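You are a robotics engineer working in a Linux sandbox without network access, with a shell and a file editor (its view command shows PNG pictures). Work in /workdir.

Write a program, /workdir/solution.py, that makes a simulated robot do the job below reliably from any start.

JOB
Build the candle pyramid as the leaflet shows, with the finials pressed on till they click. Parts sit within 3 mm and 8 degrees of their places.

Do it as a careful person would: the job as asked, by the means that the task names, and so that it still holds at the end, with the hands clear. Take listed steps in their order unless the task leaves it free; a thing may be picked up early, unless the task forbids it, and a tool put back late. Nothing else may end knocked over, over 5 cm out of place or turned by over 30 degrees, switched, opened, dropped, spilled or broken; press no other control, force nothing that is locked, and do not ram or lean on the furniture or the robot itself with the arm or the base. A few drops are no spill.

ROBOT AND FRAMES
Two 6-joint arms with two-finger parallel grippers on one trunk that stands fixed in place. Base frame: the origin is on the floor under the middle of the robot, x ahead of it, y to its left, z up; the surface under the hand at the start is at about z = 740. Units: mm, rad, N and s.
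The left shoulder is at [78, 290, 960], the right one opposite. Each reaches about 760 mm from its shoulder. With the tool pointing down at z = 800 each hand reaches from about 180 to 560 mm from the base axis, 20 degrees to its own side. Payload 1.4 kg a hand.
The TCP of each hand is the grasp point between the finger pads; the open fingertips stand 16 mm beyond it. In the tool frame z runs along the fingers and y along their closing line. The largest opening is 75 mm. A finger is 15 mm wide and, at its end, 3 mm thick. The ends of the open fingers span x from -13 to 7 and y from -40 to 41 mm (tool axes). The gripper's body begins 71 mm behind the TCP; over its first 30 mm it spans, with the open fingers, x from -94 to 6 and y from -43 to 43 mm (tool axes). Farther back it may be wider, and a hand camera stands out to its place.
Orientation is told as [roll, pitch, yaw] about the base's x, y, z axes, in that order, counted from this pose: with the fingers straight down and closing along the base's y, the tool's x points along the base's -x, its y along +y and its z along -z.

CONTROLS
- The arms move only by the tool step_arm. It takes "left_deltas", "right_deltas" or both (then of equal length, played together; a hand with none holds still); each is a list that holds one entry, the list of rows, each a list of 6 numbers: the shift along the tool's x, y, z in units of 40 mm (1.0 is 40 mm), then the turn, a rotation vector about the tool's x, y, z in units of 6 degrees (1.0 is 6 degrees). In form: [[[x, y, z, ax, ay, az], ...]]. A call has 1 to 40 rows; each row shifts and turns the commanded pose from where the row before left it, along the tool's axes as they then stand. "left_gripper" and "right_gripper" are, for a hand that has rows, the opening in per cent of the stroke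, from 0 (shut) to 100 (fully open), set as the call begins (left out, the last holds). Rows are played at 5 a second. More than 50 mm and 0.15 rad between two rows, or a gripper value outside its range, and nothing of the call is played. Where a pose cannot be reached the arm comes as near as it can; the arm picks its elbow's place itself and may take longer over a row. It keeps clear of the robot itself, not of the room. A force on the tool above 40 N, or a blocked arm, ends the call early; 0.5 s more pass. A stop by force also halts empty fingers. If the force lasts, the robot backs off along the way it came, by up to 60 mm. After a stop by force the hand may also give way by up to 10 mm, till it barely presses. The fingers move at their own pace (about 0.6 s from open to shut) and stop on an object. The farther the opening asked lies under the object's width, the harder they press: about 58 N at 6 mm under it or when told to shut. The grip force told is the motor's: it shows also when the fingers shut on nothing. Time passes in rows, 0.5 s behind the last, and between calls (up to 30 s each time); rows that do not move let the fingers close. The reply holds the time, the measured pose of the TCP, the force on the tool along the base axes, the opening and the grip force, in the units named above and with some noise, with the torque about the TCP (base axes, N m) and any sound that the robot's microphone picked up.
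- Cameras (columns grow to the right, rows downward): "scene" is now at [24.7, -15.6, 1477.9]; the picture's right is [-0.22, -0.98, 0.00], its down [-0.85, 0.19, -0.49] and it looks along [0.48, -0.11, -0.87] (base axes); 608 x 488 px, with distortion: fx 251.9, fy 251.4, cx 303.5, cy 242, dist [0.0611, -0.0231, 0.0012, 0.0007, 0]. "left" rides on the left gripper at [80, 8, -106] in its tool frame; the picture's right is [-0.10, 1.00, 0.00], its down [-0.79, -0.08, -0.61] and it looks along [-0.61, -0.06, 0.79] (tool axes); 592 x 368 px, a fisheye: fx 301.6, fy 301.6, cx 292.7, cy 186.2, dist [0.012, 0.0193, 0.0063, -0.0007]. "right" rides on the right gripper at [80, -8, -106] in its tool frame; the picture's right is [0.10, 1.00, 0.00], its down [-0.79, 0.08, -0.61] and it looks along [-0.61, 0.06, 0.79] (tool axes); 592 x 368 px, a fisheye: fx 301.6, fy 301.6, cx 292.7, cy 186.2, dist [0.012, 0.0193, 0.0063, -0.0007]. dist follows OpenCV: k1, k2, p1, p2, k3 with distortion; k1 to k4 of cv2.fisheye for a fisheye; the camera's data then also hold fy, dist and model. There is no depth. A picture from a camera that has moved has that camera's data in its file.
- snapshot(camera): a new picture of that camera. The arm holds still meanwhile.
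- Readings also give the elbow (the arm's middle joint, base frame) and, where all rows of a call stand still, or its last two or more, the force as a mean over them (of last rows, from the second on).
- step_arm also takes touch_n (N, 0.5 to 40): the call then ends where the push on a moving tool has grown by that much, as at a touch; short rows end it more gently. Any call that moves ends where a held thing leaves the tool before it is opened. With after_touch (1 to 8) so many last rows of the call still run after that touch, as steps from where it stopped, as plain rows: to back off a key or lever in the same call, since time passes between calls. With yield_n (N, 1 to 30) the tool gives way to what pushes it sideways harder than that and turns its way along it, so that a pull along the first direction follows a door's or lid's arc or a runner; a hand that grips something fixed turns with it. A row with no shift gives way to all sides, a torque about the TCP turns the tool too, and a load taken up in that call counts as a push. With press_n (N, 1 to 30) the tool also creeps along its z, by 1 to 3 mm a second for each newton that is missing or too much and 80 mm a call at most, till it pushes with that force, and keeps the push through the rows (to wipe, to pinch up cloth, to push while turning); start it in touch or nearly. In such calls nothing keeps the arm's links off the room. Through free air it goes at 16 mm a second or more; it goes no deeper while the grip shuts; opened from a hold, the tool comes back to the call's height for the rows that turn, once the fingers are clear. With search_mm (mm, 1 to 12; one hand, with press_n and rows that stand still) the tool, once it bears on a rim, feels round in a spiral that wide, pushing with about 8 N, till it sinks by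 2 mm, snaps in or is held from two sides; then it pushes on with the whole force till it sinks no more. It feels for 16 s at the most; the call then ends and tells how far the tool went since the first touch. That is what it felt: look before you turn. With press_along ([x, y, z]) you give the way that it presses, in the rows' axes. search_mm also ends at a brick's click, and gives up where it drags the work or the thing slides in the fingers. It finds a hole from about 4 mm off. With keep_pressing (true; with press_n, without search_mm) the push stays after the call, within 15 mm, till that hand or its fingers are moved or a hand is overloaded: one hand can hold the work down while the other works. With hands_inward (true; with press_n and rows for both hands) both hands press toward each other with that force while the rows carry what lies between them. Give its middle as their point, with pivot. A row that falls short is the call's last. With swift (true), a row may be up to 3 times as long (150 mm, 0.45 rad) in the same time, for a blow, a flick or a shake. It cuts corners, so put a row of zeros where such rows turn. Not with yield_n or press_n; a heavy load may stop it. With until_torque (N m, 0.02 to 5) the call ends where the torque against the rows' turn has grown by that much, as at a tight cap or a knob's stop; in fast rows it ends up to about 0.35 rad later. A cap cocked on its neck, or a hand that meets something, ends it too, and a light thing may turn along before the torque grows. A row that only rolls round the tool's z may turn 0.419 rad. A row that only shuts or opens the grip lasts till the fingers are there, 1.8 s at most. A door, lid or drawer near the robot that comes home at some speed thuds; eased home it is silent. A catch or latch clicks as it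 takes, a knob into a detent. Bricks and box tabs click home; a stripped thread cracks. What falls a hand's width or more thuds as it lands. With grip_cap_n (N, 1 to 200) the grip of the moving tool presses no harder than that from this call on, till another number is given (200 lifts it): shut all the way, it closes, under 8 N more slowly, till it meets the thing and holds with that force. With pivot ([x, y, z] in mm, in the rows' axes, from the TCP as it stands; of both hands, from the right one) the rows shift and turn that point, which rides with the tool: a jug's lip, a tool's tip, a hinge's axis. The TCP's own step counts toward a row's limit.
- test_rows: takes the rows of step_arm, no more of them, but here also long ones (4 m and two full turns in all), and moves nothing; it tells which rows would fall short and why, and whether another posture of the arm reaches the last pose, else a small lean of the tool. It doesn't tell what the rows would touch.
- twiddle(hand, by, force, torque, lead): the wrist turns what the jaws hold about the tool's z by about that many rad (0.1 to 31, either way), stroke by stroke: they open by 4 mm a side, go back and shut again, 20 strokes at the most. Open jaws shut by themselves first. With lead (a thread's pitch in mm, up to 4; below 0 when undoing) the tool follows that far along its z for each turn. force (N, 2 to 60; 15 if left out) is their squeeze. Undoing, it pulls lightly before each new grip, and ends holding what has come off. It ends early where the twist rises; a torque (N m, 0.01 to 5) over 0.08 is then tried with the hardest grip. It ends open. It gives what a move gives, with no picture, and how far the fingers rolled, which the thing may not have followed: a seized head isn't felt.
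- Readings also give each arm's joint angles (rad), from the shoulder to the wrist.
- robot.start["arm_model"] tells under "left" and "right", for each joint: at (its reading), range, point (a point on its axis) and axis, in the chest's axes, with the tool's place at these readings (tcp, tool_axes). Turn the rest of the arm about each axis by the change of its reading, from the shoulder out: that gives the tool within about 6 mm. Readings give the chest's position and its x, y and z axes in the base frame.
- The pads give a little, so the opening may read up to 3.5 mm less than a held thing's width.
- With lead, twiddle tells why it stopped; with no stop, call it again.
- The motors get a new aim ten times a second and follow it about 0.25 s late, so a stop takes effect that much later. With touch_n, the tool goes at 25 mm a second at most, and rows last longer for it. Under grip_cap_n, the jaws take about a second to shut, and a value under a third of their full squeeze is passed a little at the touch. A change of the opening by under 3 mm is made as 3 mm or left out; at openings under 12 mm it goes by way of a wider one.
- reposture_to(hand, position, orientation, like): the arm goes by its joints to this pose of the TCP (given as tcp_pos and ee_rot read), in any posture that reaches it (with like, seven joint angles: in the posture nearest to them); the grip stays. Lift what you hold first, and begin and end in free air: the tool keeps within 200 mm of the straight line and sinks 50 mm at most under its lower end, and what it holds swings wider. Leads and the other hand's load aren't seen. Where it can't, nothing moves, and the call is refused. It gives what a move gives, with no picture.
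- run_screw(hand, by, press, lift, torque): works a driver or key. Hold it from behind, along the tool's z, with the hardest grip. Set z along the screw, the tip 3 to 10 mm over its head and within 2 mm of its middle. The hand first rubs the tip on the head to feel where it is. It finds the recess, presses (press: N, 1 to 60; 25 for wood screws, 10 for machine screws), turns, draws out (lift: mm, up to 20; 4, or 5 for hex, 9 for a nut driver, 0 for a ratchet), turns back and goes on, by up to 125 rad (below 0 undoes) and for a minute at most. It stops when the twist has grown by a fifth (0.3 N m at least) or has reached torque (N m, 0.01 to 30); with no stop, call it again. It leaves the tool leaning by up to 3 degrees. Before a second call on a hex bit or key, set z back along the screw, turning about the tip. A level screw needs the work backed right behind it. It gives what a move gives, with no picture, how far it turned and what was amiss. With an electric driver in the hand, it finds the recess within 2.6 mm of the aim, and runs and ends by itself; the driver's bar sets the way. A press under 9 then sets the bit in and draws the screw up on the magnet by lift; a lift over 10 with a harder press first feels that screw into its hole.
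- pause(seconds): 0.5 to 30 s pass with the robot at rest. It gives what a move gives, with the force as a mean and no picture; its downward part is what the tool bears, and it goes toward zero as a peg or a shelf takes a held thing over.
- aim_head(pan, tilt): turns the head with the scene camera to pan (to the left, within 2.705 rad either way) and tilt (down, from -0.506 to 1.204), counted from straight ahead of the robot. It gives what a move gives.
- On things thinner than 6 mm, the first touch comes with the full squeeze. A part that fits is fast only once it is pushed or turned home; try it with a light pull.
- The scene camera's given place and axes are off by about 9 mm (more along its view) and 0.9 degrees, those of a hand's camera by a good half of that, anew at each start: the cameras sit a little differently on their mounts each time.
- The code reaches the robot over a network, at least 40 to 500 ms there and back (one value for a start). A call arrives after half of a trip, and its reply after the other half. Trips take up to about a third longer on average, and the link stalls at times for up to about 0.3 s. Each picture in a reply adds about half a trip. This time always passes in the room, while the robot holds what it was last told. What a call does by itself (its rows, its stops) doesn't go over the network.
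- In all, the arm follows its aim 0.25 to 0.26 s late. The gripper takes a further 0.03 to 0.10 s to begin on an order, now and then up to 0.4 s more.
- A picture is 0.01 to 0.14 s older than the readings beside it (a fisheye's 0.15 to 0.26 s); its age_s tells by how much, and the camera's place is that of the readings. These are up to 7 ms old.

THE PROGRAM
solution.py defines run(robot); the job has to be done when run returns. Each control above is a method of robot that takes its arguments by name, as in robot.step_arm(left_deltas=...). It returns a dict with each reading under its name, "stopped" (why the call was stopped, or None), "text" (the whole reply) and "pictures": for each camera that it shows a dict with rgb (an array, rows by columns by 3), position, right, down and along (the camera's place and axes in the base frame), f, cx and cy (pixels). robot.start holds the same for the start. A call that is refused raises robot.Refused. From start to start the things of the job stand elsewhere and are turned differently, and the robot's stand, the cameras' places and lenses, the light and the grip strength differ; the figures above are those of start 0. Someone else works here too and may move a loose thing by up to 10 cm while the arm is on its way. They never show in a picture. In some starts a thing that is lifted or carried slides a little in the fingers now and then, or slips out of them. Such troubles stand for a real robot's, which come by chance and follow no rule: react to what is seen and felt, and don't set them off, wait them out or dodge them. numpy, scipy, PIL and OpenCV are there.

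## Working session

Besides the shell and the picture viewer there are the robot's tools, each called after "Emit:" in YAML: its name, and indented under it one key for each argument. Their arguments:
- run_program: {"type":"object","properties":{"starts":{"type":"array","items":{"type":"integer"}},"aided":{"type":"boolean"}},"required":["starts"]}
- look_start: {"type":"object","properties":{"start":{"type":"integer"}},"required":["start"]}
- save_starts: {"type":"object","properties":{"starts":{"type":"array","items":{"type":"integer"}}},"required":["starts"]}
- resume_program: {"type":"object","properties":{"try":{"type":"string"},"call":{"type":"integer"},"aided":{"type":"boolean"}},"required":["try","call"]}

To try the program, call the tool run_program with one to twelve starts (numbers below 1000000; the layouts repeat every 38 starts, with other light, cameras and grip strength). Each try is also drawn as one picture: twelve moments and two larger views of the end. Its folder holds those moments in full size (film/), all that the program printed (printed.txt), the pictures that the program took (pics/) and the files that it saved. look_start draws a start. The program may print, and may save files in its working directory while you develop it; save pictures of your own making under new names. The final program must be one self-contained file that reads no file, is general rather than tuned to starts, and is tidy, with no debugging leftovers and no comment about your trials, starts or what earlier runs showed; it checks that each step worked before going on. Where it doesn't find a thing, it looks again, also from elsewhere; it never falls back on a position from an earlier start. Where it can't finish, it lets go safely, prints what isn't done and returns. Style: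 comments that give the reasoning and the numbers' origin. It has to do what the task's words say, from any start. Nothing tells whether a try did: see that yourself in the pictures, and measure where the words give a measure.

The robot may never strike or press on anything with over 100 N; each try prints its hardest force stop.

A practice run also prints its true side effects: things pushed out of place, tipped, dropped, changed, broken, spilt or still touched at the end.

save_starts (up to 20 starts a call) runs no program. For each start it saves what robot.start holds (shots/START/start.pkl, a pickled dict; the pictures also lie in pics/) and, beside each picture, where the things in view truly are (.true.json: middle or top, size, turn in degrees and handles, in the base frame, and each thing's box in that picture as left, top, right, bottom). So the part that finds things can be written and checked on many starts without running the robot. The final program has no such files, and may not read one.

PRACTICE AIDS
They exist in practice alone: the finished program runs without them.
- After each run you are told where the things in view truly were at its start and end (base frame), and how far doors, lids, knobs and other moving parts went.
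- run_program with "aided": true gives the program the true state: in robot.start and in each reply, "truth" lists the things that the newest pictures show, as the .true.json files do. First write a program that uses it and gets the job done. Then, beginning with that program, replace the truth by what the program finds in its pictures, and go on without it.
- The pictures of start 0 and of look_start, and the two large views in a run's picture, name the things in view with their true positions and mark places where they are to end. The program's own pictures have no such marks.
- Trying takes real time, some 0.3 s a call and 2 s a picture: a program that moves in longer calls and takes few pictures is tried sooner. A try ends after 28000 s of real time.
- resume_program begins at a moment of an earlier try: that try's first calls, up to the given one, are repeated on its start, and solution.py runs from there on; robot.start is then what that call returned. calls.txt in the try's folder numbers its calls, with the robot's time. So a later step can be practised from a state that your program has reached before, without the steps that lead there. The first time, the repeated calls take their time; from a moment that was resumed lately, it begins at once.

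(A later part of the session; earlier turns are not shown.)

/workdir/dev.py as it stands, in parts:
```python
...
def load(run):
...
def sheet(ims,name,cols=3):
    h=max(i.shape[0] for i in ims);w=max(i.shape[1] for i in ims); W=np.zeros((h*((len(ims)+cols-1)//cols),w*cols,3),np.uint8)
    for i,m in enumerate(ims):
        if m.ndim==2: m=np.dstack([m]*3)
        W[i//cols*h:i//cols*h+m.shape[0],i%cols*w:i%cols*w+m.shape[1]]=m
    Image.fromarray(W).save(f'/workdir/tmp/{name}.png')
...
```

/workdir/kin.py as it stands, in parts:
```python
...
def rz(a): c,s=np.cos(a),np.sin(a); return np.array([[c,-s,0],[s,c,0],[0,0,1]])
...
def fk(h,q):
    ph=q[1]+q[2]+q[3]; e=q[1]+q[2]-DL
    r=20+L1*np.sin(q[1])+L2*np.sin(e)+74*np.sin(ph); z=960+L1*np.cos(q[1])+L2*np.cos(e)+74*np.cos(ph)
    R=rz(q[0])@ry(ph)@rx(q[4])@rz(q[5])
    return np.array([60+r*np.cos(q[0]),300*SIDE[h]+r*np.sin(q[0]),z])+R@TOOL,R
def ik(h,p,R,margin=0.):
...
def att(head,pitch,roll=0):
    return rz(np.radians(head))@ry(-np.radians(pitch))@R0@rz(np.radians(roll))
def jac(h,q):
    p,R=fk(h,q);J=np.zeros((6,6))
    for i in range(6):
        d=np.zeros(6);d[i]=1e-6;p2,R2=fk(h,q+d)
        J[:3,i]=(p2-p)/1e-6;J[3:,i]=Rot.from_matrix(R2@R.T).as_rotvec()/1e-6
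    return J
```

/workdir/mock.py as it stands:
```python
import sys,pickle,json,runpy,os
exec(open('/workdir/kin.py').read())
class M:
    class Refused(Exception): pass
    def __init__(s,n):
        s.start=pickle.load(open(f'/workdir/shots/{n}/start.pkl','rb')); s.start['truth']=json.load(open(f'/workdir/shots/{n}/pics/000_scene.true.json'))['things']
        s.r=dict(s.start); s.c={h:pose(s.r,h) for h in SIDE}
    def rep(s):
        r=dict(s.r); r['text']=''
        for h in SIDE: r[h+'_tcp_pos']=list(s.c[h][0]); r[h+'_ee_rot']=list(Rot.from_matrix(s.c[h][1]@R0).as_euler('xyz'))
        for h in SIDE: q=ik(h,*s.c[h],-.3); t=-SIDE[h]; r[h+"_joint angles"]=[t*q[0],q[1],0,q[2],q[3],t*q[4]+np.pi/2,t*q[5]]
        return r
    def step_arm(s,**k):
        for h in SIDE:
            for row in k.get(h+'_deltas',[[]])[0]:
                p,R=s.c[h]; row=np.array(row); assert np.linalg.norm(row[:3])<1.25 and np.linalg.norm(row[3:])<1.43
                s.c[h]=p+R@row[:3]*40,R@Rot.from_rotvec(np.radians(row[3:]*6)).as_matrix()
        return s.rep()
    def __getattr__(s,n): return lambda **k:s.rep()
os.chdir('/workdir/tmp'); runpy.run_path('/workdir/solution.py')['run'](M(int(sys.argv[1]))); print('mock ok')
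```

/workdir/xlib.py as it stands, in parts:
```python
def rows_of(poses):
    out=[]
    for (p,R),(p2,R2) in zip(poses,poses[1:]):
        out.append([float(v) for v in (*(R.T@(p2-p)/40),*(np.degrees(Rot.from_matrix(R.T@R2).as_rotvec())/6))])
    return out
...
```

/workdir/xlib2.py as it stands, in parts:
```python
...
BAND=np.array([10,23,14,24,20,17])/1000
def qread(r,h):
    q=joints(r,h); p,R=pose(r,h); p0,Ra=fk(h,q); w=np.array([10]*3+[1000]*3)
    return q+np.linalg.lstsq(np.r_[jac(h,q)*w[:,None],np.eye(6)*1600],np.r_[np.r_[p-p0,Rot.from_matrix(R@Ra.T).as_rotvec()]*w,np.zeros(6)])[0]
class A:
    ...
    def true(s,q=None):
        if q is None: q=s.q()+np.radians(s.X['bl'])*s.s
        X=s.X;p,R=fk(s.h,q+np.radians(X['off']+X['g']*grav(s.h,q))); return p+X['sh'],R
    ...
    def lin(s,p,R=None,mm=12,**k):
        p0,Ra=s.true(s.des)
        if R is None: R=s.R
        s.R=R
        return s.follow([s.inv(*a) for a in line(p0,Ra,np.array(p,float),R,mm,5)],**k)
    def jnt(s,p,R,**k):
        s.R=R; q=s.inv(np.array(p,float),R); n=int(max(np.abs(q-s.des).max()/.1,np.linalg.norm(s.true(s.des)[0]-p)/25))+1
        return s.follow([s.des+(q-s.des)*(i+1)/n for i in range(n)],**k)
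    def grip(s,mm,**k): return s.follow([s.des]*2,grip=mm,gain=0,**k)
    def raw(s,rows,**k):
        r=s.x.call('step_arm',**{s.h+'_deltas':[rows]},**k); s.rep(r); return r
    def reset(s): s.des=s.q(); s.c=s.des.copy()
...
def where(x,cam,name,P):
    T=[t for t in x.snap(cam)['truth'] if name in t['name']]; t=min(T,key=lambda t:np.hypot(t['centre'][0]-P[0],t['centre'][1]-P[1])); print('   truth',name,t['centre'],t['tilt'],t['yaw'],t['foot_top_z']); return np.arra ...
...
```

Emit:
run_program:
  starts: [10]
  aided: true

```text
start 10: the program ran to its end; ended at 250 s after 151 calls; force stops 0; side effects: py pillar3 is still touched; picture: runs/013_start10/film.png
truly, at the start (base frame, mm): pyramid base middle [445.0, 10.0, 755.0], turned -90.0 degrees; maple turntable middle [366.0, -201.0, 753.0], turned -82.0 degrees; cherry crown middle [518.0, -202.0, 752.0], turned -105.0 degrees; fan shaft middle [258.0, -134.0, 825.0], turned -90.0 degrees; vane wheel middle [480.0, 217.0, 763.0], turned -175.0 degrees; maple pillar middle [312.0, 277.0, 822.0], turned -90.0 degrees; turned tree middle [203.0, 185.0, 767.0], turned -162.0 degrees; red candle middle [258.0, 277.0, 780.0], turned -90.0 degrees; maple pillar middle [312.0, 229.0, 822.0], turned -90.0 degrees; turned tree middle [201.0, -294.0, 767.0], turned 13.0 degrees; red candle middle [258.0, 229.0, 780.0], turned -90.0 degrees; maple pillar middle [312.0, 181.0, 822.0], turned -90.0 degrees; turned tree middle [320.0, 10.0, 767.0], turned -176.0 degrees; red candle middle [258.0, 181.0, 780.0], turned -90.0 degrees; maple pillar middle [312.0, 133.0, 822.0], turned -90.0 degrees; turned tree middle [299.0, -118.0, 767.0], turned -137.0 degrees
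truly, at the end (base frame, mm): pyramid base middle [445.0, 10.0, 755.0], turned -90.0 degrees; maple turntable middle [366.0, -201.0, 753.0], turned -82.0 degrees; cherry crown middle [518.0, -202.0, 752.0], turned -105.0 degrees; fan shaft middle [258.0, -134.0, 825.0], turned -90.0 degrees; vane wheel middle [480.0, 217.0, 763.0], turned -175.0 degrees; maple pillar middle [312.0, 277.0, 822.0], turned -90.0 degrees; turned tree middle [203.0, 185.0, 767.0], turned -162.0 degrees; red candle middle [258.0, 277.0, 780.0], turned -90.0 degrees; maple pillar middle [312.0, 229.0, 822.0], turned -90.0 degrees; turned tree middle [201.0, -294.0, 767.0], turned 13.0 degrees; red candle middle [258.0, 229.0, 780.0], turned -90.0 degrees; maple pillar middle [312.0, 181.0, 822.0], turned -90.0 degrees; turned tree middle [320.0, 10.0, 767.0], turned -176.0 degrees; red candle middle [258.0, 181.0, 780.0], turned -90.0 degrees; maple pillar middle [389.0, 57.0, 872.0], turned -123.0 degrees; turned tree middle [299.0, -118.0, 767.0], turned -137.0 degrees
.6  47.7 868.7] err [ 1.2 -0.3  6.9] [  0 -14  -7  10  -3  -1] [0.5, -0.3, 5.4] 15.8  
   tip [ 2.17 -3.12 -3.12]
   truth pillar [405.0, 45.0, 830.0] 2 -120.0 [760.0, 899.0]
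try [-1.5, 0, 0]
   tip [-1.57  0.48  3.38]
129 205.5 l [404.9  49.3 868.9] err [ 1.  -1.3  7.1] [  0 -15  -5   6   2   0] [-0.3, 0.3, 3.3] 15.8  
   tip [ 0.49 -2.25 -2.94]
   truth pillar [405.0, 48.0, 830.0] 1 -120.0 [760.0, 899.0]
try [-2.5, 0, 0]
   tip [-1.61 -1.79  6.17]
135 216.6 l [403.   50.2 868.5] err [ 0.1 -0.3  6.8] [  0 -16  -2   8   1  -3] [-2.9, 0.8, 5.4] 15.8  
   tip [-1.77 -0.95 -3.31]
   truth pillar [402.0, 48.0, 830.0] 1 -120.0 [760.0, 899.0]
search [3, 0, 0]
138 221.1 l [408.7  51.3 890.2] err [0.3 0.8 2.4] [ 3 -8  3  0  4  6] [-8.6, 5.1, -1.3] 15.8  
139 223.1 l [409.9  47.6 884.5] err [ 1.5 -2.9  2.7] [ -3   0 -11   1   1  -4] [1.1, 0.2, 3.9] 15.8  
140 225.0 l [409.4  50.3 876.6] err [ 1.  -0.2  1.9] [ 2 -5  1 -4  3  0] [-0.2, -0.4, 3.2] 15.8  
   tip [ 4.29 -0.86  4.79]
141 228.5 l [422.3  41.7 866.1] err [13.3 -8.6 -9.8] [   3   10   35 -117   -4    8] [4.8, -5.0, 10.6] 15.8  the left tool went since the first touch: [14.2, -8.8, -1.5]
   tip [ 23.9  -13.32  -5.53]
   truth pillar [417.0, 43.0, 829.0] 10 -121.0 [759.0, 899.0]
143 231.4 l [393.7  63.  878.4] err [-14.7  12.5 -23.4] [ 2 31 44 15 -2  7] [-1.3, 2.0, -4.2] 15.8  
144 233.9 l [408.3  53.  900.7] err [-0.1  2.5 -7.1] [ 4 16  3 -1 -3  0] [0.4, 0.9, -4.9] 15.8  
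search [0, -3.5, 0]
145 235.8 l [406.4  43.4 888.7] err [ 1.  -3.6  0.9] [-6  1 -4 -7 -2 -4] [6.8, -3.2, 1.9] 15.8  
146 237.7 l [406.5  46.6 884.6] err [ 1.1 -0.4  2.8] [ 0 -7  0 -3  0  5] [0.8, -2.6, 3.3] 15.8  
147 239.6 l [405.7  45.4 880. ] err [ 0.3 -1.6  5.3] [ -3  -4 -15  16  -2  -4] [-1.2, 1.3, 4.0] 15.8  
   tip [ 0.46 -5.08  8.19]
148 245.2 l [423.9  33.1 862.1] err [ 18.4 -13.  -15.8] [  -2   19   50 -169   -8   -4] [0.0, 0.2, 0.7] 15.8 stopped in row 3 (left hand): it sank and bears again, or is held from two sides; the commanded pose is now the measured one the left tool went since the first touch: [16.0, -10.0, -5.0] / stopped in row 3 (left hand): it sank and bears again, or is held from two sides; the commanded pose is now the measured one
   tip [ 28.12 -23.16  -9.27]
   truth pillar [411.0, 39.0, 826.0] 21 -123.0 [758.0, 895.0]
150 248.3 l [401.2  47.6 895. ] err [-4.1  0.6 -6.8] [-2 11  9  1  7  2] [-1.2, -1.3, -6.2] 15.8  
151 250.2 l [406.7  48.5 906.6] err [ 1.3  1.5 -1.2] [ 2  6 -5  4 -6 -1] [3.0, -1.7, -4.1] 15.8
```

```bash
cd /workdir && head -95 runs/013_start10/printed.txt | cut -c1-150
```

```text
1 2.8 r [ 430.4 -151.   939.3] err [ 0.4 -1.  -0.6] [-5  1  1 -1 -7 -7] [8.6, 5.0, 2.4] 74.9  
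1 12 
 [[0.05]
 [5.64]
 [0.79]]
1 0.3 
 [[-0.05  0.    0.    0.84 -0.   -0.3   0.    0.   -0.06  0.  ]
 [ 0.48  0.    0.    1.37  0.21  1.44  0.    0.    0.4   0.  ]
 [ 0.43  0.    0.    0.41  0.    0.02  0.    0.    0.02  0.  ]]
1 0.6 
 [[-0.26  0.   -0.39  0.   -0.13  0.05 -0.1   0.   -0.04 -0.29]
 [ 0.87  0.    1.18  0.    0.69  1.72  0.47  0.    0.53  1.32]
 [-0.08  0.   -0.04  0.   -0.52  0.43  0.03  0.    0.19 -0.53]]
1 1.2 
 [[-0.4  -0.04 -0.09  0.04 -0.35  0.    0.53 -0.4  -0.28  0.09]
 [ 1.5   1.65  0.17  1.87  1.75  0.    1.77  1.92  1.88  1.24]
 [-0.12 -0.08  0.03  0.17  0.19  0.    0.14 -0.77 -0.07  0.06]]
0 12 
 [[30.2 ]
 [ 3.9 ]
 [ 1.31]]
0 0.3 
 [[ 0.06 -0.05  0.    0.    1.17  0.    0.   -0.05  0.    0.  ]
 [-0.4   0.27  0.    0.    0.64  0.    0.   -0.06  0.    0.  ]
 [ 0.06 -0.18  0.    0.    0.25  0.    0.   -0.52  0.    0.  ]]
0 0.6 
 [[ 1.78  0.    0.    1.9  -0.09  0.84  0.28  0.82  0.65  0.  ]
 [ 0.05  0.    0.    0.25  0.1  -0.42 -0.14  0.09 -0.02  0.  ]
 [ 0.2   0.    0.    0.09 -0.22  0.38 -0.52  0.41  0.31  0.  ]]
0 1.2 
 [[ 1.68  1.69  0.65  1.09  1.07  0.79  1.07  1.65  0.95  0.37]
 [-0.02  0.28  0.03  0.07  0.23  0.33 -0.12  0.05  0.46  0.18]
 [-0.62 -0.01  0.3   0.32 -0.12  0.13 -0.36 -0.37  0.73 -0.35]]
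64 86.0 r [ 327.4 -252.3 1005.3] err [-2.5 -2.3  5.3] [ -5 -53  28 -22   4  -1] [4.5, 3.2, 3.5] 74.9  
65 88.2 l [310.5 133.3 970. ] err [-1.4  0.2  0. ] [ 0 -4  4  0  5  6] [7.0, -3.8, 3.5] 36.0  
   truth pillar [312.0, 133.0, 822.0] 0 -90.0 [753.0, 892.0]
67 90.0 l [313.2 133.7 958.4] err [ 1.3  0.6 -1.6] [ 1 11 -5  3 -5  1] [0.0, -0.5, 3.7] 36.0  
68 91.9 l [311.5 133.  909.9] err [-0.4 -0.1 -0. ] [ 0  3 -3  5  3  1] [1.5, -0.6, 2.9] 36.0  
69 94.2 l [311.8 132.7 874.7] err [-0.1 -0.4 -0.3] [-1  0  1 -2  0 -1] [-0.6, -0.1, 4.4] 36.0  
70 95.9 l [312.4 132.9 865. ] err [ 0.5 -0.2  0. ] [ 1  0  1 -2  0 -1] [-0.4, 0.5, 4.5] 36.0  
71 97.4 l [312.4 132.4 865.4] err [ 0.2 -0.6  0.5] [-1  0 -1  0  0 -1] [-0.8, -0.5, 0.1] 15.8  
72 99.9 l [309.6 134.2 892.8] err [-2.3  1.1 -2.1] [-1 -2 11 -4  1  0] [0.4, -0.2, -6.4] 15.8  
   truth pillar [308.0, 134.0, 850.0] 2 -90.0 [780.0, 920.0]
off [  -1.58   -0.23 -112.83]
74 102.5 l [312.  133.8 980.8] err [0.1 0.7 0.8] [ 3 -3  0  1  1  1] [1.4, -0.1, -4.4] 15.8  
75 104.5 l [328.4 100.5 982.6] err [-1.5  0.4 -2.4] [-3  1  8 -2 -4 -6] [-5.9, 7.6, -5.7] 15.8  
76 107.0 l [407.7  50.1 943.2] err [ 2.3 -0.4  1.4] [ 4  1 -7 -2  5  4] [-7.5, 4.6, -1.8] 15.8  
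77 109.1 l [405.6  49.4 905.7] err [ 0.2 -1.1  3.9] [-2 -8 -3  1  2  4] [0.1, 1.4, 4.3] 15.8  
try [0, 0, 0]
   tip [ 0.1  -1.45  4.88]
81 117.9 l [405.4  50.2 868.4] err [ 0.  -0.3  6.6] [  1  -9 -13  21   2  -3] [2.0, -0.8, 8.8] 15.8  
   tip [-0.16 -0.46 -3.45]
   truth pillar [406.0, 50.0, 829.0] 2 -120.0 [760.0, 899.0]
try [1.5, 0, 0]
   tip [2.99 0.12 7.24]
87 128.7 l [407.9  48.7 868.6] err [ 1.  -1.8  6.8] [ -3 -12  -8   8  -2  -3] [2.4, -0.3, 7.6] 15.8  
   tip [ 3.57 -2.35 -3.24]
   truth pillar [409.0, 49.0, 830.0] 2 -120.0 [760.0, 899.0]
try [2.5, 0, 0]
   tip [3.77 0.52 6.94]
93 139.9 l [409.2  49.1 868.6] err [ 1.3 -1.4  6.9] [ -3  -9 -13  13  -4   5] [2.2, -0.3, 8.4] 15.8  
   tip [ 4.83 -1.35 -3.19]
   truth pillar [410.0, 49.0, 830.0] 2 -120.0 [760.0, 899.0]
try [3.5, 0, 0]
   tip [ 4.48 -0.97  8.08]
99 150.9 l [408.5  50.2 868.3] err [-0.4 -0.3  6.5] [ -1 -14  -4  12   1   3] [-0.6, 1.1, 5.7] 15.8  
   tip [ 3.52 -0.56 -3.52]
   truth pillar [409.0, 49.0, 830.0] 1 -120.0 [760.0, 899.0]
try [0, 1.5, 0]
   tip [ 1.19 -0.74  6.89]
105 161.6 l [405.9  51.6 868.4] err [ 0.5 -0.4  6.6] [  1 -17   1   3   3   0] [0.4, -0.7, 6.8] 15.8  
   tip [ 1.36  0.16 -3.47]
   truth pillar [406.0, 50.0, 829.0] 1 -120.0 [760.0, 899.0]
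try [0, 2.5, 0]
   tip [0.59 2.93 4.57]
111 172.6 l [406.5  52.3 868.8] err [ 1.1 -0.7  7. ] [ -2 -18   0   2  -5  -2] [2.0, -1.7, 6.3] 15.8  
   tip [ 2.67  1.22 -3.05]
   truth pillar [407.0, 51.0, 830.0] 1 -120.0 [760.0, 899.0]
try [0, -1.5, 0]
   tip [ 1.03 -2.36  5.45]
117 184.0 l [405.8  50.1 867. ] err [0.4 1.1 5.2] [ 1 -8 -9 17 -5  2] [0.5, 0.7, 6.1] 15.8  
   tip [ 0.57  0.24 -4.85]
   truth pillar [404.0, 48.0, 828.0] 2 -120.0 [758.0, 898.0]
try [0, -2.5, 0]
   tip [ 1.49 -3.71  8.46]
123 194.7 l [406.6  47.7 868.7] err [ 1.2 -0.3  6.9] [  0 -14  -7  10  -3  -1] [0.5, -0.3, 5.4] 15.8  
   tip [ 2.17 -3.12 -3.12]
   truth pillar [405.0, 45.0, 830.0] 2 -120.0 [760.0, 899.0]
try [-1.5, 0, 0]
   tip [-1.57  0.48  3.38]
129 205.5 l [404.9  49.3 868.9] err [ 1.  -1.3  7.1] [  0 -15  -5   6   2   0] [-0.3, 0.3, 3.3] 15.8  
   tip [ 0.49 -2.25 -2.94]
   truth pillar [405.0, 48.0, 830.0] 1 -120.0 [760.0, 899.0]
try [-2.5, 0, 0]
   tip [-1.61 -1.79  6.17]
```

```bash
cd /workdir && cat > a6.py <<'E'
from dev import *
log,cs=load('013_start10')
g=lambda c:(np.clip((c.rgb[::-1,::-1]/255.)**.7*1.25,0,1)*255).astype(np.uint8)
sheet([cv2.resize(g(c)[268:348,260:340],None,fx=4,fy=4,interpolation=cv2.INTER_CUBIC) for c in cs[2:12]],'a',5)
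ims=[np.array(Image.open(f))[::-1,::-1] for f in sorted(glob.glob('runs/005_start1/pics/0[123]*right.png'))]
sheet([(np.clip((i/255.)**.7*1.25,0,1)*255).astype(np.uint8) for i in ims[:8]]+[g(cs[2])],'b')
E
python3 a6.py
```

```text
(no output)
```

View /workdir/tmp/a.png

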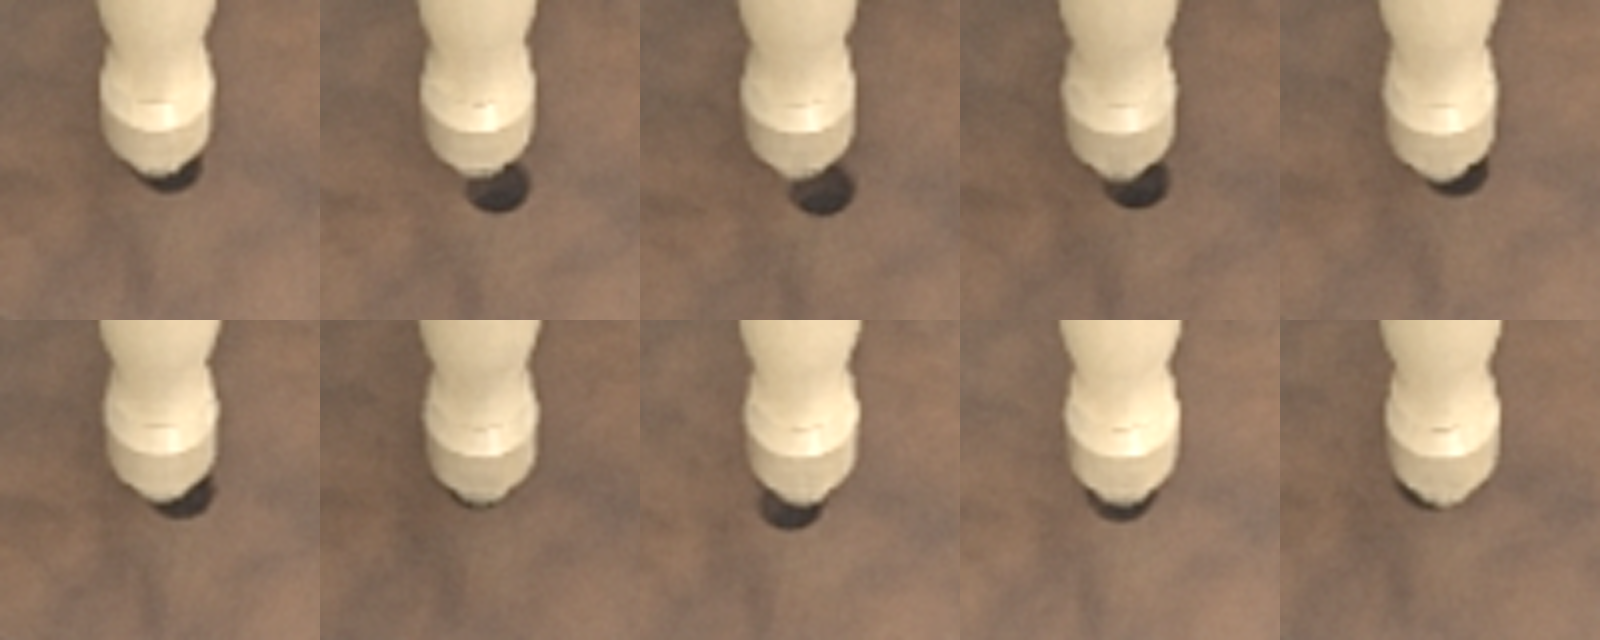

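View /workdir/tmp/b.png

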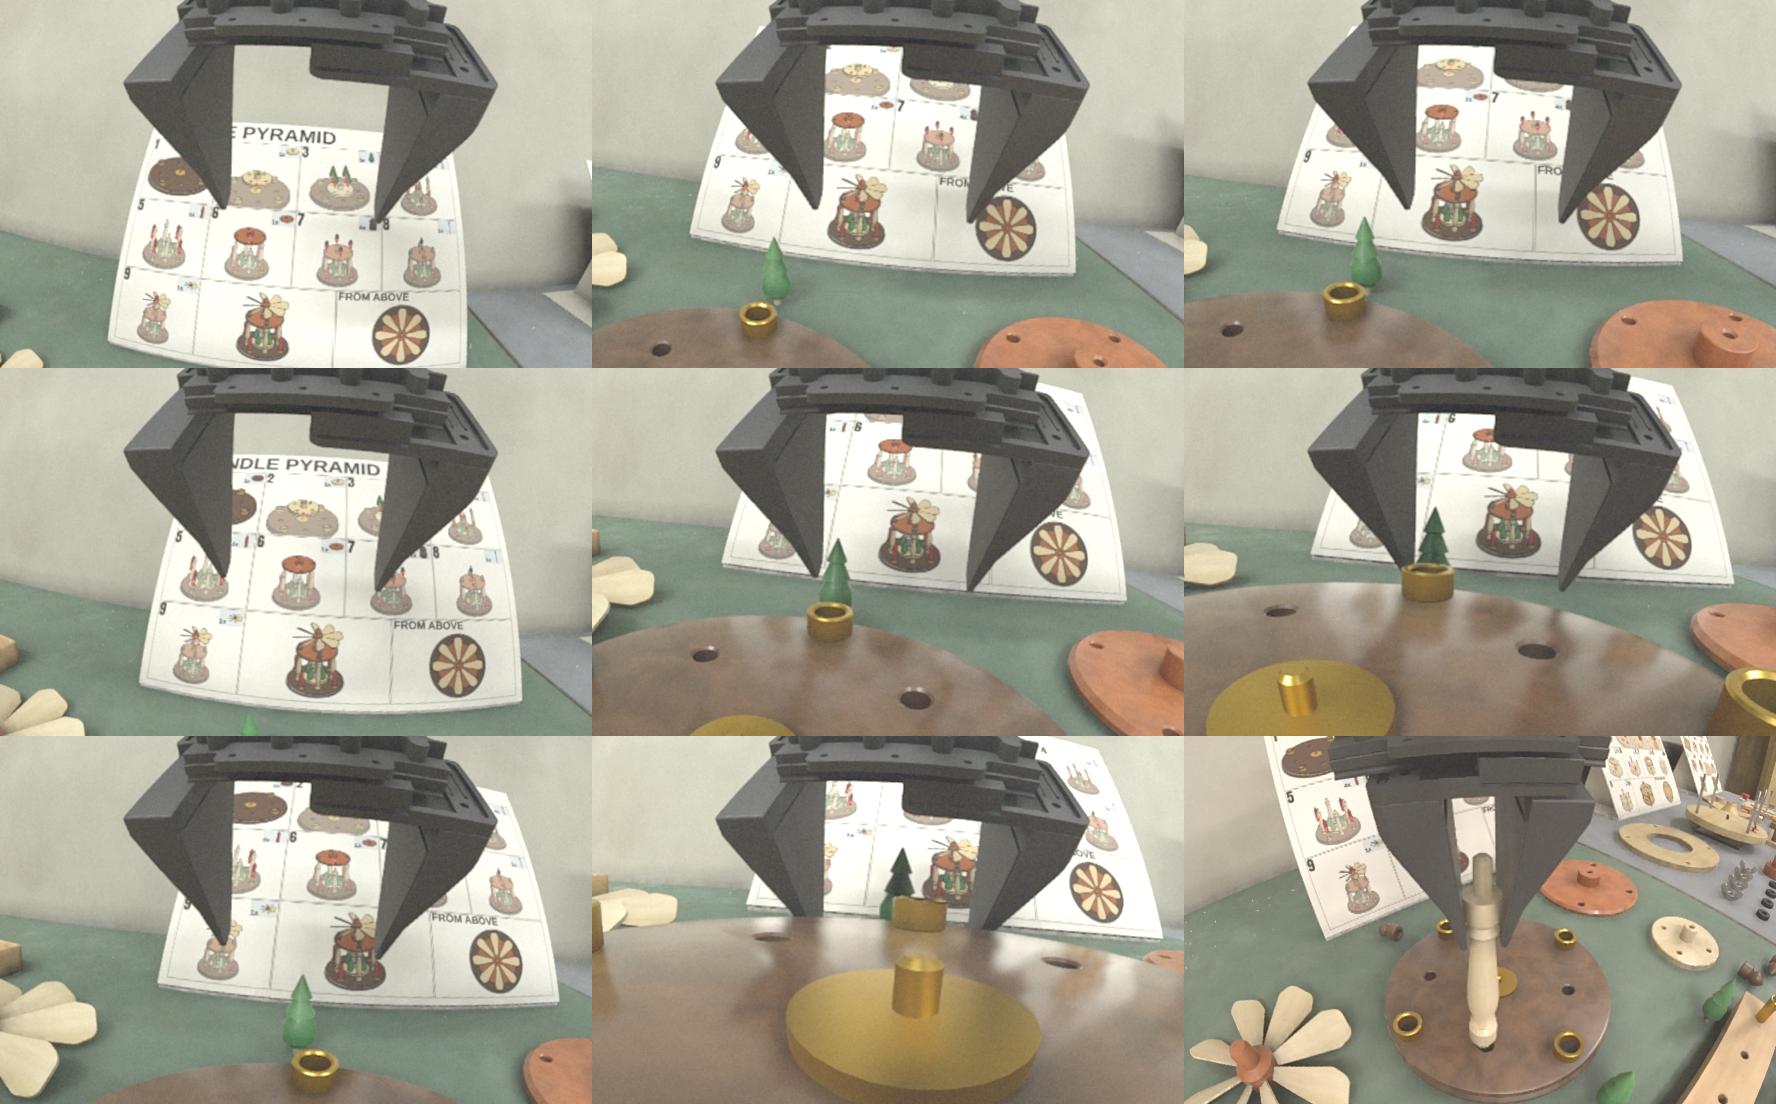

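```bash
cd /workdir && cat > exp.py <<'E'
def main(x):
    cal=pickle.load(open('/workdir/tmp/cal_start10.pkl','rb')); snap=x.snap
    L,R=A(x,'left',cal),A(x,'right',cal)
    R.jnt([430,-100,930],att(35,20)); R.lin([430,-100,880]); R.grip(60); R.quiet=True; h='right'
    def pulse(d):
        q=R.q(); R.raw(rows_of([fk(h,R.c),fk(h,q+d),fk(h,q)])+[[0]*6]); R.c=q; return R.q()-q
    for j in(0,2,3,4):
        for sg in(1,-1):
            o=[]
            for a in(0,3,6,6,9,9,12,16):
                d=np.zeros(6);d[j]=sg*(BAND[j]+a/1000); o.append(pulse(d))
            o=np.array(o)*1000; print(j,sg,o[:,j],'others',np.abs(np.delete(o,j,1)).max(0))
    R.quiet=False; R.des=R.q()
    P=np.array([363,10,779.]);Rr=att(40,15)
    R.jnt(P+110*Z,Rr,grip=40);R.lin(P+30*Z);R.lin(P,mm=5);R.grip(0);where(x,h,'base',P)
    R.lin(P+[30,0,0],mm=5);where(x,h,'base',P);R.lin(P+[70,0,0],mm=5);B=where(x,h,'base',P)
    P=P+[70,0,0];B[2]=P[2]
    for a in(20,40):
        D=rz(-np.radians(a));R.lin(B+D@(P-B),D@Rr,mm=4);where(x,h,'base',P)
    R.grip(40);R.lin(R.true()[0]+120*Z);where(x,h,'base',P)
E
cat kin.py xlib.py xlib2.py exp.py > solution.py; python3 mock.py 10 | tail -1
```

```text
2 1 [-31.59 -33.22 -34.99 -36.91 -39.04 -41.41 -44.09 -47.19] others [ 9.99  6.12 33.42 13.36  8.79]Traceback (most recent call last):
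  File "/workdir/mock.py", line 20, in <module>
    os.chdir('/workdir/tmp'); runpy.run_path('/workdir/solution.py')['run'](M(int(sys.argv[1]))); print('mock ok')
                              ~~~~~~~~~~~~~~~~~~~~~~~~~~~~~~~~~~~~~~~~~~~~~^^^^^^^^^^^^^^^^^^^^^
  File "/workdir/solution.py", line 91, in run
    try: main(x)
         ~~~~^^^
  File "/workdir/solution.py", line 156, in main
    d=np.zeros(6);d[j]=sg*(BAND[j]+a/1000); o.append(pulse(d))
                                                     ~~~~~^^^
  File "/workdir/solution.py", line 151, in pulse
    q=R.q(); R.raw(rows_of([fk(h,R.c),fk(h,q+d),fk(h,q)])+[[0]*6]); R.c=q; return R.q()-q
             ~~~~~^^^^^^^^^^^^^^^^^^^^^^^^^^^^^^^^^^^^^^^^^^^^^^^^
  File "/workdir/solution.py", line 139, in raw
    r=s.x.call('step_arm',**{s.h+'_deltas':[rows]},**k); s.rep(r); return r
  File "/workdir/solution.py", line 57, in call
    r=getattr(s.robot,name)(**k); s.log.append((name,k,r,dict(s.cmd)))
  File "/workdir/mock.py", line 18, in step_arm
    return s.rep()
           ~~~~~^^
  File "/workdir/mock.py", line 11, in rep
    for h in SIDE: q=ik(h,*s.c[h],-.3); t=-SIDE[h]; r[h+"_joint angles"]=[t*q[0],q[1],0,q[2],q[3],t*q[4]+np.pi/2,t*q[5]]
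                                                                            ~^^^
TypeError: 'NoneType' object is not subscriptable
```

Emit:
run_program:
  starts: [10]
  aided: true

```text
start 10: the program crashed; ended at 113 s after 81 calls; force stops 0; side effects: none; picture: runs/014_start10/film.png
truly, at the start (base frame, mm): pyramid base middle [445.0, 10.0, 755.0], turned -90.0 degrees; maple turntable middle [366.0, -201.0, 753.0], turned -82.0 degrees; cherry crown middle [518.0, -202.0, 752.0], turned -105.0 degrees; fan shaft middle [258.0, -134.0, 825.0], turned -90.0 degrees; vane wheel middle [480.0, 217.0, 763.0], turned -175.0 degrees; maple pillar middle [312.0, 277.0, 822.0], turned -90.0 degrees; turned tree middle [203.0, 185.0, 767.0], turned -162.0 degrees; red candle middle [258.0, 277.0, 780.0], turned -90.0 degrees; maple pillar middle [312.0, 229.0, 822.0], turned -90.0 degrees; turned tree middle [201.0, -294.0, 767.0], turned 13.0 degrees; red candle middle [258.0, 229.0, 780.0], turned -90.0 degrees; maple pillar middle [312.0, 181.0, 822.0], turned -90.0 degrees; turned tree middle [320.0, 10.0, 767.0], turned -176.0 degrees; red candle middle [258.0, 181.0, 780.0], turned -90.0 degrees; maple pillar middle [312.0, 133.0, 822.0], turned -90.0 degrees; turned tree middle [299.0, -118.0, 767.0], turned -137.0 degrees
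truly, at the end (base frame, mm): pyramid base middle [521.0, 15.0, 755.0], turned -121.0 degrees; maple turntable middle [366.0, -201.0, 753.0], turned -82.0 degrees; cherry crown middle [518.0, -202.0, 752.0], turned -105.0 degrees; fan shaft middle [258.0, -134.0, 825.0], turned -90.0 degrees; vane wheel middle [480.0, 217.0, 763.0], turned -175.0 degrees; maple pillar middle [312.0, 277.0, 822.0], turned -90.0 degrees; turned tree middle [203.0, 185.0, 767.0], turned -162.0 degrees; red candle middle [258.0, 277.0, 780.0], turned -90.0 degrees; maple pillar middle [312.0, 229.0, 822.0], turned -90.0 degrees; turned tree middle [201.0, -294.0, 767.0], turned 13.0 degrees; red candle middle [258.0, 229.0, 780.0], turned -90.0 degrees; maple pillar middle [312.0, 181.0, 822.0], turned -90.0 degrees; turned tree middle [320.0, 10.0, 767.0], turned -176.0 degrees; red candle middle [258.0, 181.0, 780.0], turned -90.0 degrees; maple pillar middle [312.0, 133.0, 822.0], turned -90.0 degrees; turned tree middle [299.0, -118.0, 767.0], turned -137.0 degrees
 -3.92] others [1.64 0.34 0.17 0.41 0.28]
3 1 [ 0.09 -0.3   2.19  4.57  3.49  3.55  3.7   3.97] others [1.57 0.45 0.71 0.49 0.28]
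3 -1 [ 0.04  0.31 -0.07  0.06 -0.13  0.09  0.02 -0.02] others [0.9  0.35 0.18 0.22 0.29]
4 1 [-0.04  0.19  1.59 -0.15  0.    0.37  0.27  2.81] others [1.45 0.5  0.22 0.21 0.2 ]
4 -1 [-0.16 -0.06  0.11  0.   -0.11  0.07  0.13  0.  ] others [0.7  0.14 0.13 0.24 0.75]
68 92.0 r [359.9   9.  886.4] err [-3.  -1.  -2.6] [5 5 2 8 5 4] [-5.4, -9.2, -1.3] 40.0  
69 94.7 r [364.4  10.9 807.7] err [ 1.5  1.  -1.2] [  0   8 -10   2   3   5] [-0.2, 2.6, 2.9] 40.0  
70 97.2 r [365.   12.  782.6] err [2.1 2.1 3.7] [ 1 -4 -9  4  4  2] [0.2, 1.1, 4.7] 40.0  
71 98.7 r [365.7  11.7 783.1] err [1.6 0.5 2. ] [ 0 -3 -3  2  5  0] [-2.3, -0.6, 1.2] 20.2  
   truth base [444.0, 11.0, 755.0] 0 -91.0 [740.0, 771.0]
73 101.7 r [379.3   9.6 781.6] err [-13.6  -0.3   2.6] [  9 -11   6  41 -30   4] [-12.1, -7.3, 3.6] 20.2  
   truth base [456.0, 10.0, 755.0] 0 -90.0 [740.0, 771.0]
75 105.2 r [425.3   7.1 780.2] err [-7.6 -2.9  1.3] [ -1  -9  10  25 -18   1] [-13.7, -8.4, 3.7] 20.2  
   truth base [502.0, 11.0, 755.0] 0 -88.0 [740.0, 771.0]
77 108.2 r [438.   30.8 779.6] err [ 1.3 -2.8  0.7] [ -2   2  -7  10   6 -20] [-12.1, -12.1, 3.1] 20.2  
   truth base [514.0, 13.0, 755.0] 0 -102.0 [740.0, 771.0]
79 111.2 r [454.4  55.3 779. ] err [6.  0.8 0.1] [ -1   3  -5 -17  17  -7] [-12.7, -13.6, 0.9] 20.2  
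   truth base [521.0, 15.0, 755.0] 0 -121.0 [740.0, 771.0]
81 113.0 r [457.5  55.5 779.6] err [5.5 0.5 0.7] [ -5   1  -4 -13   6   5] [2.3, 3.5, 0.7] 40.3  
Traceback (most recent call last):
  File "solution.py", line 91, in run
    try: main(x)
         ~~~~^^^
  File "solution.py", line 165, in main
    R.grip(40);R.lin(R.true()[0]+120*Z);where(x,h,'base',P)
               ~~~~~^^^^^^^^^^^^^^^^^^^
  File "solution.py", line 133, in lin
    return s.follow([s.inv(*a) for a in line(p0,Ra,np.array(p,float),R,mm,5)],**k)
                     ~~~~~^^^^
  File "solution.py", line 111, in inv
    X=s.X;q=ik(s.h,p-X['sh'],R,-.1); assert q is not None,(p,R)
                                            ^^^^^^^^^^^^^
AssertionError: (array([457.02,  55.43, 888.65]), array([[-0.97, -0.  ,  0.26],
       [-0.  ,  1.  , -0.  ],
       [-0.26, -0.  , -0.97]]))
```

```bash
cd /workdir && head -12 runs/014_start10/printed.txt | cut -c1-150;  cat > a6.py <<'E'
from dev import *
exec(open('xlib2.py').read())
log,cs=load('007_start10'); h='right'; np.set_printoptions(precision=1,linewidth=220)
Q=[(ik(h,*cmd[h],-.2)*1000,qread(r,h)*1000) for n,k,r,cmd in log if n=='step_arm' and h+'_deltas' in k]
out={}
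for (c0,q0),(c,q) in zip(Q,Q[1:]):
    m=np.abs(c-c0)>.01
    if m.sum()==1: j=m.argmax(); out.setdefault(j,[]).append(((c-c0)[j],(q-q0)[j],(c-q)[j]))
for j in out: print(j);print(np.array(out[j]).T[:,:30])
E
python3 a6.py
```

```text
1 2.6 r [ 429.5 -101.3  931.4] err [-0.5 -1.3  1.5] [-4 -7  5  0 -5 -4] [-0.5, 1.3, 4.0] 74.9  
2 4.9 r [430.3 -99.  878.9] err [ 0.4  1.  -1.1] [ 1  4 -1 -4 -2 -3] [2.2, -0.8, 3.6] 74.9  
3 6.4 r [430.3 -99.1 879.1] err [ 0.1  0.3 -0.2] [ 0  1  0 -1 -1 -1] [0.7, -0.6, 0.4] 60.1  
0 1 [-0.59 -0.24 -0.45  0.69  0.84  0.56  0.55  1.63] others [0.3  0.12 0.24 1.99 1.61]
0 -1 [ 0.98  0.89  1.11  0.64  0.4  -0.24  0.    0.55] others [0.3  0.25 0.24 0.34 1.43]
2 1 [ 0.03  0.04  0.05 -0.11  0.06 -0.01  0.02  0.06] others [0.55 0.3  0.23 0.15 1.57]
2 -1 [-0.04 -0.08 -0.24 -0.37 -0.04 -0.06  0.44 -3.92] others [1.64 0.34 0.17 0.41 0.28]
3 1 [ 0.09 -0.3   2.19  4.57  3.49  3.55  3.7   3.97] others [1.57 0.45 0.71 0.49 0.28]
3 -1 [ 0.04  0.31 -0.07  0.06 -0.13  0.09  0.02 -0.02] others [0.9  0.35 0.18 0.22 0.29]
4 1 [-0.04  0.19  1.59 -0.15  0.    0.37  0.27  2.81] others [1.45 0.5  0.22 0.21 0.2 ]
4 -1 [-0.16 -0.06  0.11  0.   -0.11  0.07  0.13  0.  ] others [0.7  0.14 0.13 0.24 0.75]
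68 92.0 r [359.9   9.  886.4] err [-3.  -1.  -2.6] [5 5 2 8 5 4] [-5.4, -9.2, -1.3] 40.0  
0
[[  5.    5.    5.    5.    5.    5.   -5.   -5.   -5.   -5.   -5.   -5.   -5.   -5.   -5.   -5.   -5.   -5.    5.    5.    5.    5.    5.    5.    5.    5.    5.    5.    5.    5. ]
 [  0.3   2.2   6.5   2.8   5.4   3.3  -0.2  -0.8  -3.2  -1.2  -1.2  -1.7  -5.2  -5.6  -5.9  -3.1  -6.5  -3.5   0.1   2.3   1.5   1.7   0.2   3.4   3.5   5.8   3.2   7.5   4.5   4. ]
 [  6.3   9.1   7.6   9.8   9.3  11.1   6.3   2.1   0.3  -3.5  -7.4 -10.7 -10.5  -9.9  -9.  -10.9  -9.4 -10.9  -6.   -3.3   0.2   3.5   8.3   9.9  11.5  10.7  12.5  10.   10.4  11.4]]
1
[[  5.    5.    5.    5.    5.    5.   -5.   -5.   -5.   -5.   -5.   -5.   -5.   -5.   -5.   -5.   -5.   -5.    5.    5.    5.    5.    5.    5.    5.    5.    5.    5.    5.    5. ]
 [  3.3   0.5  14.    0.1   6.4   2.6   0.   -0.4  -0.5  -0.4   0.5  -0.2  -0.3  -0.2  -0.5  -0.2  -0.2  -0.4  -0.6   0.6   0.4   0.2   0.7   0.2   0.5   0.2  -0.1   0.9   0.2   0.2]
 [ 22.7  27.3  18.3  23.2  21.8  24.2  19.2  14.5  10.    5.4  -0.1  -4.9  -9.5 -14.4 -18.8 -23.6 -28.5 -33.1 -27.5 -23.1 -18.4 -13.6  -9.3  -4.5   0.1   4.9  10.   14.1  18.9  23.7]]
2
[[  6.7   6.7   6.7   6.7   6.7   6.7  -6.7  -6.7  -6.7  -6.7  -6.7  -6.7  -6.7  -6.7  -6.7  -6.7  -6.7  -6.7   6.7   6.7   6.7   6.7   6.7   6.7   6.7   6.7   6.7   6.7   6.7   6.7]
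 [  0.    0.2   8.5   3.6   4.1   4.8  -0.1   0.1  -0.3  -3.1  -1.5  -0.1 -14.4  -0.  -12.6  -0.2 -15.   -0.2   0.3  -0.    0.    3.    0.4  10.2   1.8   3.7   2.   14.    8.8   0.2]
 [ 10.3  16.7  15.   18.   20.6  22.5  15.9   9.1   2.7  -0.9  -6.  -12.6  -4.9 -11.5  -5.5 -12.   -3.6 -10.1  -3.7   3.    9.6  13.3  19.5  16.1  20.9  23.9  28.6  21.2  19.1  25.5]]
3
[[  8.3   8.3   8.3   8.3   8.3   8.3  -8.3  -8.3  -8.3  -8.3  -8.3  -8.3  -8.3  -8.3  -8.3  -8.3  -8.3  -8.3   8.3   8.3   8.3   8.3   8.3   8.3   8.3   8.3   8.3   8.3   8.3   8.3]
 [  0.1   0.    2.3   1.9   7.    6.8   7.6   0.5  -0.1  -1.4  -0.1  -3.5 -11.7  -5.8 -10.4  -5.  -11.  -10.3  -4.9   0.8   0.1   0.1   0.1   7.2   7.3  10.3   8.9   7.    8.2   5.2]
 [ -2.    6.3  12.3  18.8  20.1  21.7   5.7  -3.1 -11.4 -18.4 -26.6 -31.4 -28.  -30.6 -28.6 -31.9 -29.2 -27.2 -14.   -6.5   1.8  10.   18.2  19.3  20.4  18.4  17.9  19.2  19.3  22.5]]
4
[[  8.3   8.3   8.3   8.3   8.3   8.3  -8.3  -8.3  -8.3  -8.3  -8.3  -8.3  -8.3  -8.3  -8.3  -8.3  -8.3  -8.3   8.3   8.3   8.3   8.3   8.3   8.3   8.3   8.3   8.3   8.3   8.3   8.3]
 [ -0.    9.6   6.2   7.1  10.7   6.4   0.6  -0.5  -0.2  -3.3  -0.9  -0.1 -13.9  -2.7 -15.3  -1.6 -14.1  -2.1   0.1   0.6   1.5   1.3   0.5   1.6   7.4   6.9  11.7   7.1   7.3   7.3]
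 [ 20.7  19.4  21.6  22.8  20.4  22.3  13.4   5.6  -2.6  -7.7 -15.1 -23.3 -17.7 -23.4 -16.4 -23.1 -17.3 -23.6 -15.3  -7.6  -0.7   6.3  14.1  20.9  21.9  23.3  20.   21.2  22.3  23.4]]
5
[[ 10.   10.   10.   10.   10.   10.  -10.  -10.  -10.  -10.  -10.  -10.  -10.  -10.  -10.  -10.  -10.  -10.   10.   10.   10.   10.   10.   10.   10.   10.   10.   10.   10.   10. ]
 [  2.7   4.   11.8  10.5  12.5   8.6   1.8  -0.1  -1.6  -5.2 -11.9  -8.9 -12.5  -6.9 -14.4 -10.   -7.3  -6.4  -0.7   2.    0.3   3.9   9.9   6.9  12.    7.   11.1  13.4   5.2  11.3]
 [ 15.6  21.7  19.9  19.3  16.8  18.3   6.5  -3.4 -11.8 -16.6 -14.7 -15.8 -13.3 -16.5 -12.  -12.  -14.7 -18.4  -7.7   0.3  10.   16.1  16.2  19.4  17.4  20.3  19.2  15.8  20.6  19.3]]
```

```bash
cd /workdir && cat > exp.py <<'E'
def main(x):
    cal=pickle.load(open('/workdir/tmp/cal_start10.pkl','rb')); snap=x.snap
    L,R=A(x,'left',cal),A(x,'right',cal); h='right'
    KP=np.array([80,80,80,10,10,10.])
    for P,e in(([445,-72,776.],(20,15)),([527,10,775.],(20,45))):
        P=np.array(P);Rr=att(*e)
        R.jnt(P+190*Z,Rr,grip=40);R.lin(P+40*Z);R.lin(P+15*Z,mm=5);R.lin(P,mm=5);R.grip(0)
        q0=R.q(); J=jac(h,q0); F0=0
        for F in(4,8,12,16,20,25,30,15,0):
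            d=J[2]*-F/1000/KP; c=q0+d+BAND*np.sign(d)*(np.abs(d)>.01)
            r=R.raw(rows_of([fk(h,R.c+(c-R.c)*i/6) for i in range(7)])+[[0]*6]*4); R.c=c; print('  F',F,(c-R.q())*1000,r[h+'_ft_torque'])
            if r['stopped']: R.reset(); break
        where(x,h,'base',P)
        R.grip(40);R.lin(P+190*Z)
E
cat kin.py xlib.py xlib2.py exp.py > solution.py; python3 mock.py 10 | tail -1
```

```text
mock ok
```

Emit:
run_program:
  starts: [10]
  aided: true

```text
start 10: the program ran to its end; ended at 81 s after 32 calls; force stops 0; side effects: none; picture: runs/015_start10/film.png
truly, at the start (base frame, mm): pyramid base middle [445.0, 10.0, 755.0], turned -90.0 degrees; maple turntable middle [366.0, -201.0, 753.0], turned -82.0 degrees; cherry crown middle [518.0, -202.0, 752.0], turned -105.0 degrees; fan shaft middle [258.0, -134.0, 825.0], turned -90.0 degrees; vane wheel middle [480.0, 217.0, 763.0], turned -175.0 degrees; maple pillar middle [312.0, 277.0, 822.0], turned -90.0 degrees; turned tree middle [203.0, 185.0, 767.0], turned -162.0 degrees; red candle middle [258.0, 277.0, 780.0], turned -90.0 degrees; maple pillar middle [312.0, 229.0, 822.0], turned -90.0 degrees; turned tree middle [201.0, -294.0, 767.0], turned 13.0 degrees; red candle middle [258.0, 229.0, 780.0], turned -90.0 degrees; maple pillar middle [312.0, 181.0, 822.0], turned -90.0 degrees; turned tree middle [320.0, 10.0, 767.0], turned -176.0 degrees; red candle middle [258.0, 181.0, 780.0], turned -90.0 degrees; maple pillar middle [312.0, 133.0, 822.0], turned -90.0 degrees; turned tree middle [299.0, -118.0, 767.0], turned -137.0 degrees
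truly, at the end (base frame, mm): pyramid base middle [443.0, 9.0, 755.0], turned -90.0 degrees; maple turntable middle [366.0, -201.0, 753.0], turned -82.0 degrees; cherry crown middle [518.0, -202.0, 752.0], turned -105.0 degrees; fan shaft middle [258.0, -134.0, 825.0], turned -90.0 degrees; vane wheel middle [480.0, 217.0, 763.0], turned -175.0 degrees; maple pillar middle [312.0, 277.0, 822.0], turned -90.0 degrees; turned tree middle [203.0, 185.0, 767.0], turned -162.0 degrees; red candle middle [258.0, 277.0, 780.0], turned -90.0 degrees; maple pillar middle [312.0, 229.0, 822.0], turned -90.0 degrees; turned tree middle [201.0, -294.0, 767.0], turned 13.0 degrees; red candle middle [258.0, 229.0, 780.0], turned -90.0 degrees; maple pillar middle [312.0, 181.0, 822.0], turned -90.0 degrees; turned tree middle [320.0, 10.0, 767.0], turned -176.0 degrees; red candle middle [258.0, 181.0, 780.0], turned -90.0 degrees; maple pillar middle [312.0, 133.0, 822.0], turned -90.0 degrees; turned tree middle [299.0, -118.0, 767.0], turned -137.0 degrees
  0  3 -5 -1] [2.9, 2.7, 1.4] 20.5  
  F 0 [ 1.26 -0.27  0.18  0.32  2.19  0.31] [-0.12, -0.08, -0.03]
   truth base [445.0, 10.0, 755.0] 0 -90.0 [740.0, 771.0]
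16 38.4 r [443.1 -72.5 777.7] err [-0.4 -0.2  1. ] [ 0 -2  0  4 -1 -1] [2.6, 2.7, 1.1] 39.6  
17 42.9 r [443.5 -74.1 963.5] err [-1.4 -2.1 -2.5] [-2  2  6  4 -1 -4] [-12.4, -6.9, -5.8] 39.6  
18 45.6 r [529.1  11.4 961.4] err [ 2.1  1.4 -3.5] [ -3  15 -12   1  -5  12] [11.9, 7.6, 2.9] 39.6  
19 49.5 r [529.4   9.9 820.5] err [ 2.4 -0.1  5.6] [ -4 -10  -2   1  -4   2] [0.5, 0.9, 4.5] 39.6  
20 52.0 r [527.2  11.4 792.3] err [0.3 1.5 2.4] [ 1 -4 -2  2 -3  2] [0.7, -0.3, 4.3] 39.6  
21 54.1 r [528.5  10.1 777. ] err [1.6 0.2 2.1] [-2 -3  0 -5 -2  2] [1.2, 0.9, 4.4] 39.6  
22 55.6 r [528.9  10.3 777.7] err [1.  0.2 1.5] [ 0 -2 -1 -2  2 -1] [-1.5, -2.3, 1.3] 18.7  
23 58.3 r [527.8   9.5 775.6] err [-0.1 -0.6 -0.5] [ 1  2  1  0  1 -2] [0.3, 0.7, 7.9] 18.7  
  F 4 [ 0.98 47.83 30.07 79.17 -4.55 -0.16] [-0.04, 0.15, 0.0]
24 61.0 r [526.3  10.1 774. ] err [-1.6  0.  -2.1] [ 3  4  1  1 -3 -2] [1.3, 0.3, 10.3] 18.7  
  F 8 [ -0.54  72.75  46.81 135.59 -28.8   -0.67] [-0.04, 0.05, 0.01]
25 63.7 r [524.8   9.3 772.1] err [-3.1 -0.8 -4. ] [ 3  6  2  7 -5 -2] [-0.2, 0.5, 14.6] 18.7  
  F 12 [ -0.38  98.36  63.02 188.11 -34.67  -1.04] [-0.1, 0.09, 0.01]
26 66.4 r [522.    8.4 769. ] err [-5.9 -1.6 -7.2] [ 4  8  8  8 -7 -2] [-0.4, 1.1, 17.7] 18.7  
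  F 16 [ -1.56 123.61  74.28 244.79 -40.25  -1.03] [-0.04, 0.07, -0.02]
27 69.1 r [521.3   8.1 767.6] err [-6.6 -2.  -8.6] [ 4 10  9  8 -9 -2] [0.7, 1.3, 22.3] 18.7  
  F 20 [ -1.27 148.77  90.26 302.88 -46.25  -1.36] [-0.06, 0.11, -0.03]
28 71.8 r [518.6   6.5 760.8] err [ -9.2  -3.5 -15.4] [  3  22  10  10 -11  -3] [2.1, 2.1, 23.8] 18.7  
  F 25 [ -1.22 170.82 110.82 373.76 -53.34  -0.81] [-0.01, -0.09, -0.07]
29 75.0 r [525.    9.6 776.5] err [-2.9 -0.5  0.3] [  4  -8  19 -12  -2  -2] [-3.0, -1.5, 2.7] 18.7 stopped in row 10 (right hand): the arm was blocked; the commanded pose is now the measured one stops so far: 1 / stopped in row 10 (right hand): the arm was blocked; the commanded pose is now the measured one
  F 30 [ -1.36 234.2  123.62 468.36 -72.18  -2.43] [-0.27, 0.05, -0.08]
   truth base [443.0, 9.0, 755.0] 0 -90.0 [740.0, 771.0]
31 76.7 r [524.6   9.9 775.2] err [ 0.3 -0.4 -0.6] [-1  2 -2  1  1  0] [-5.3, -4.0, 2.7] 39.6  stops so far: 1
32 81.2 r [527.1   8.4 936.4] err [  0.2  -1.6 -28.5] [ -4  65 -25  27  -5  -5] [-0.2, 0.3, -5.6] 39.6  stops so far: 1
```

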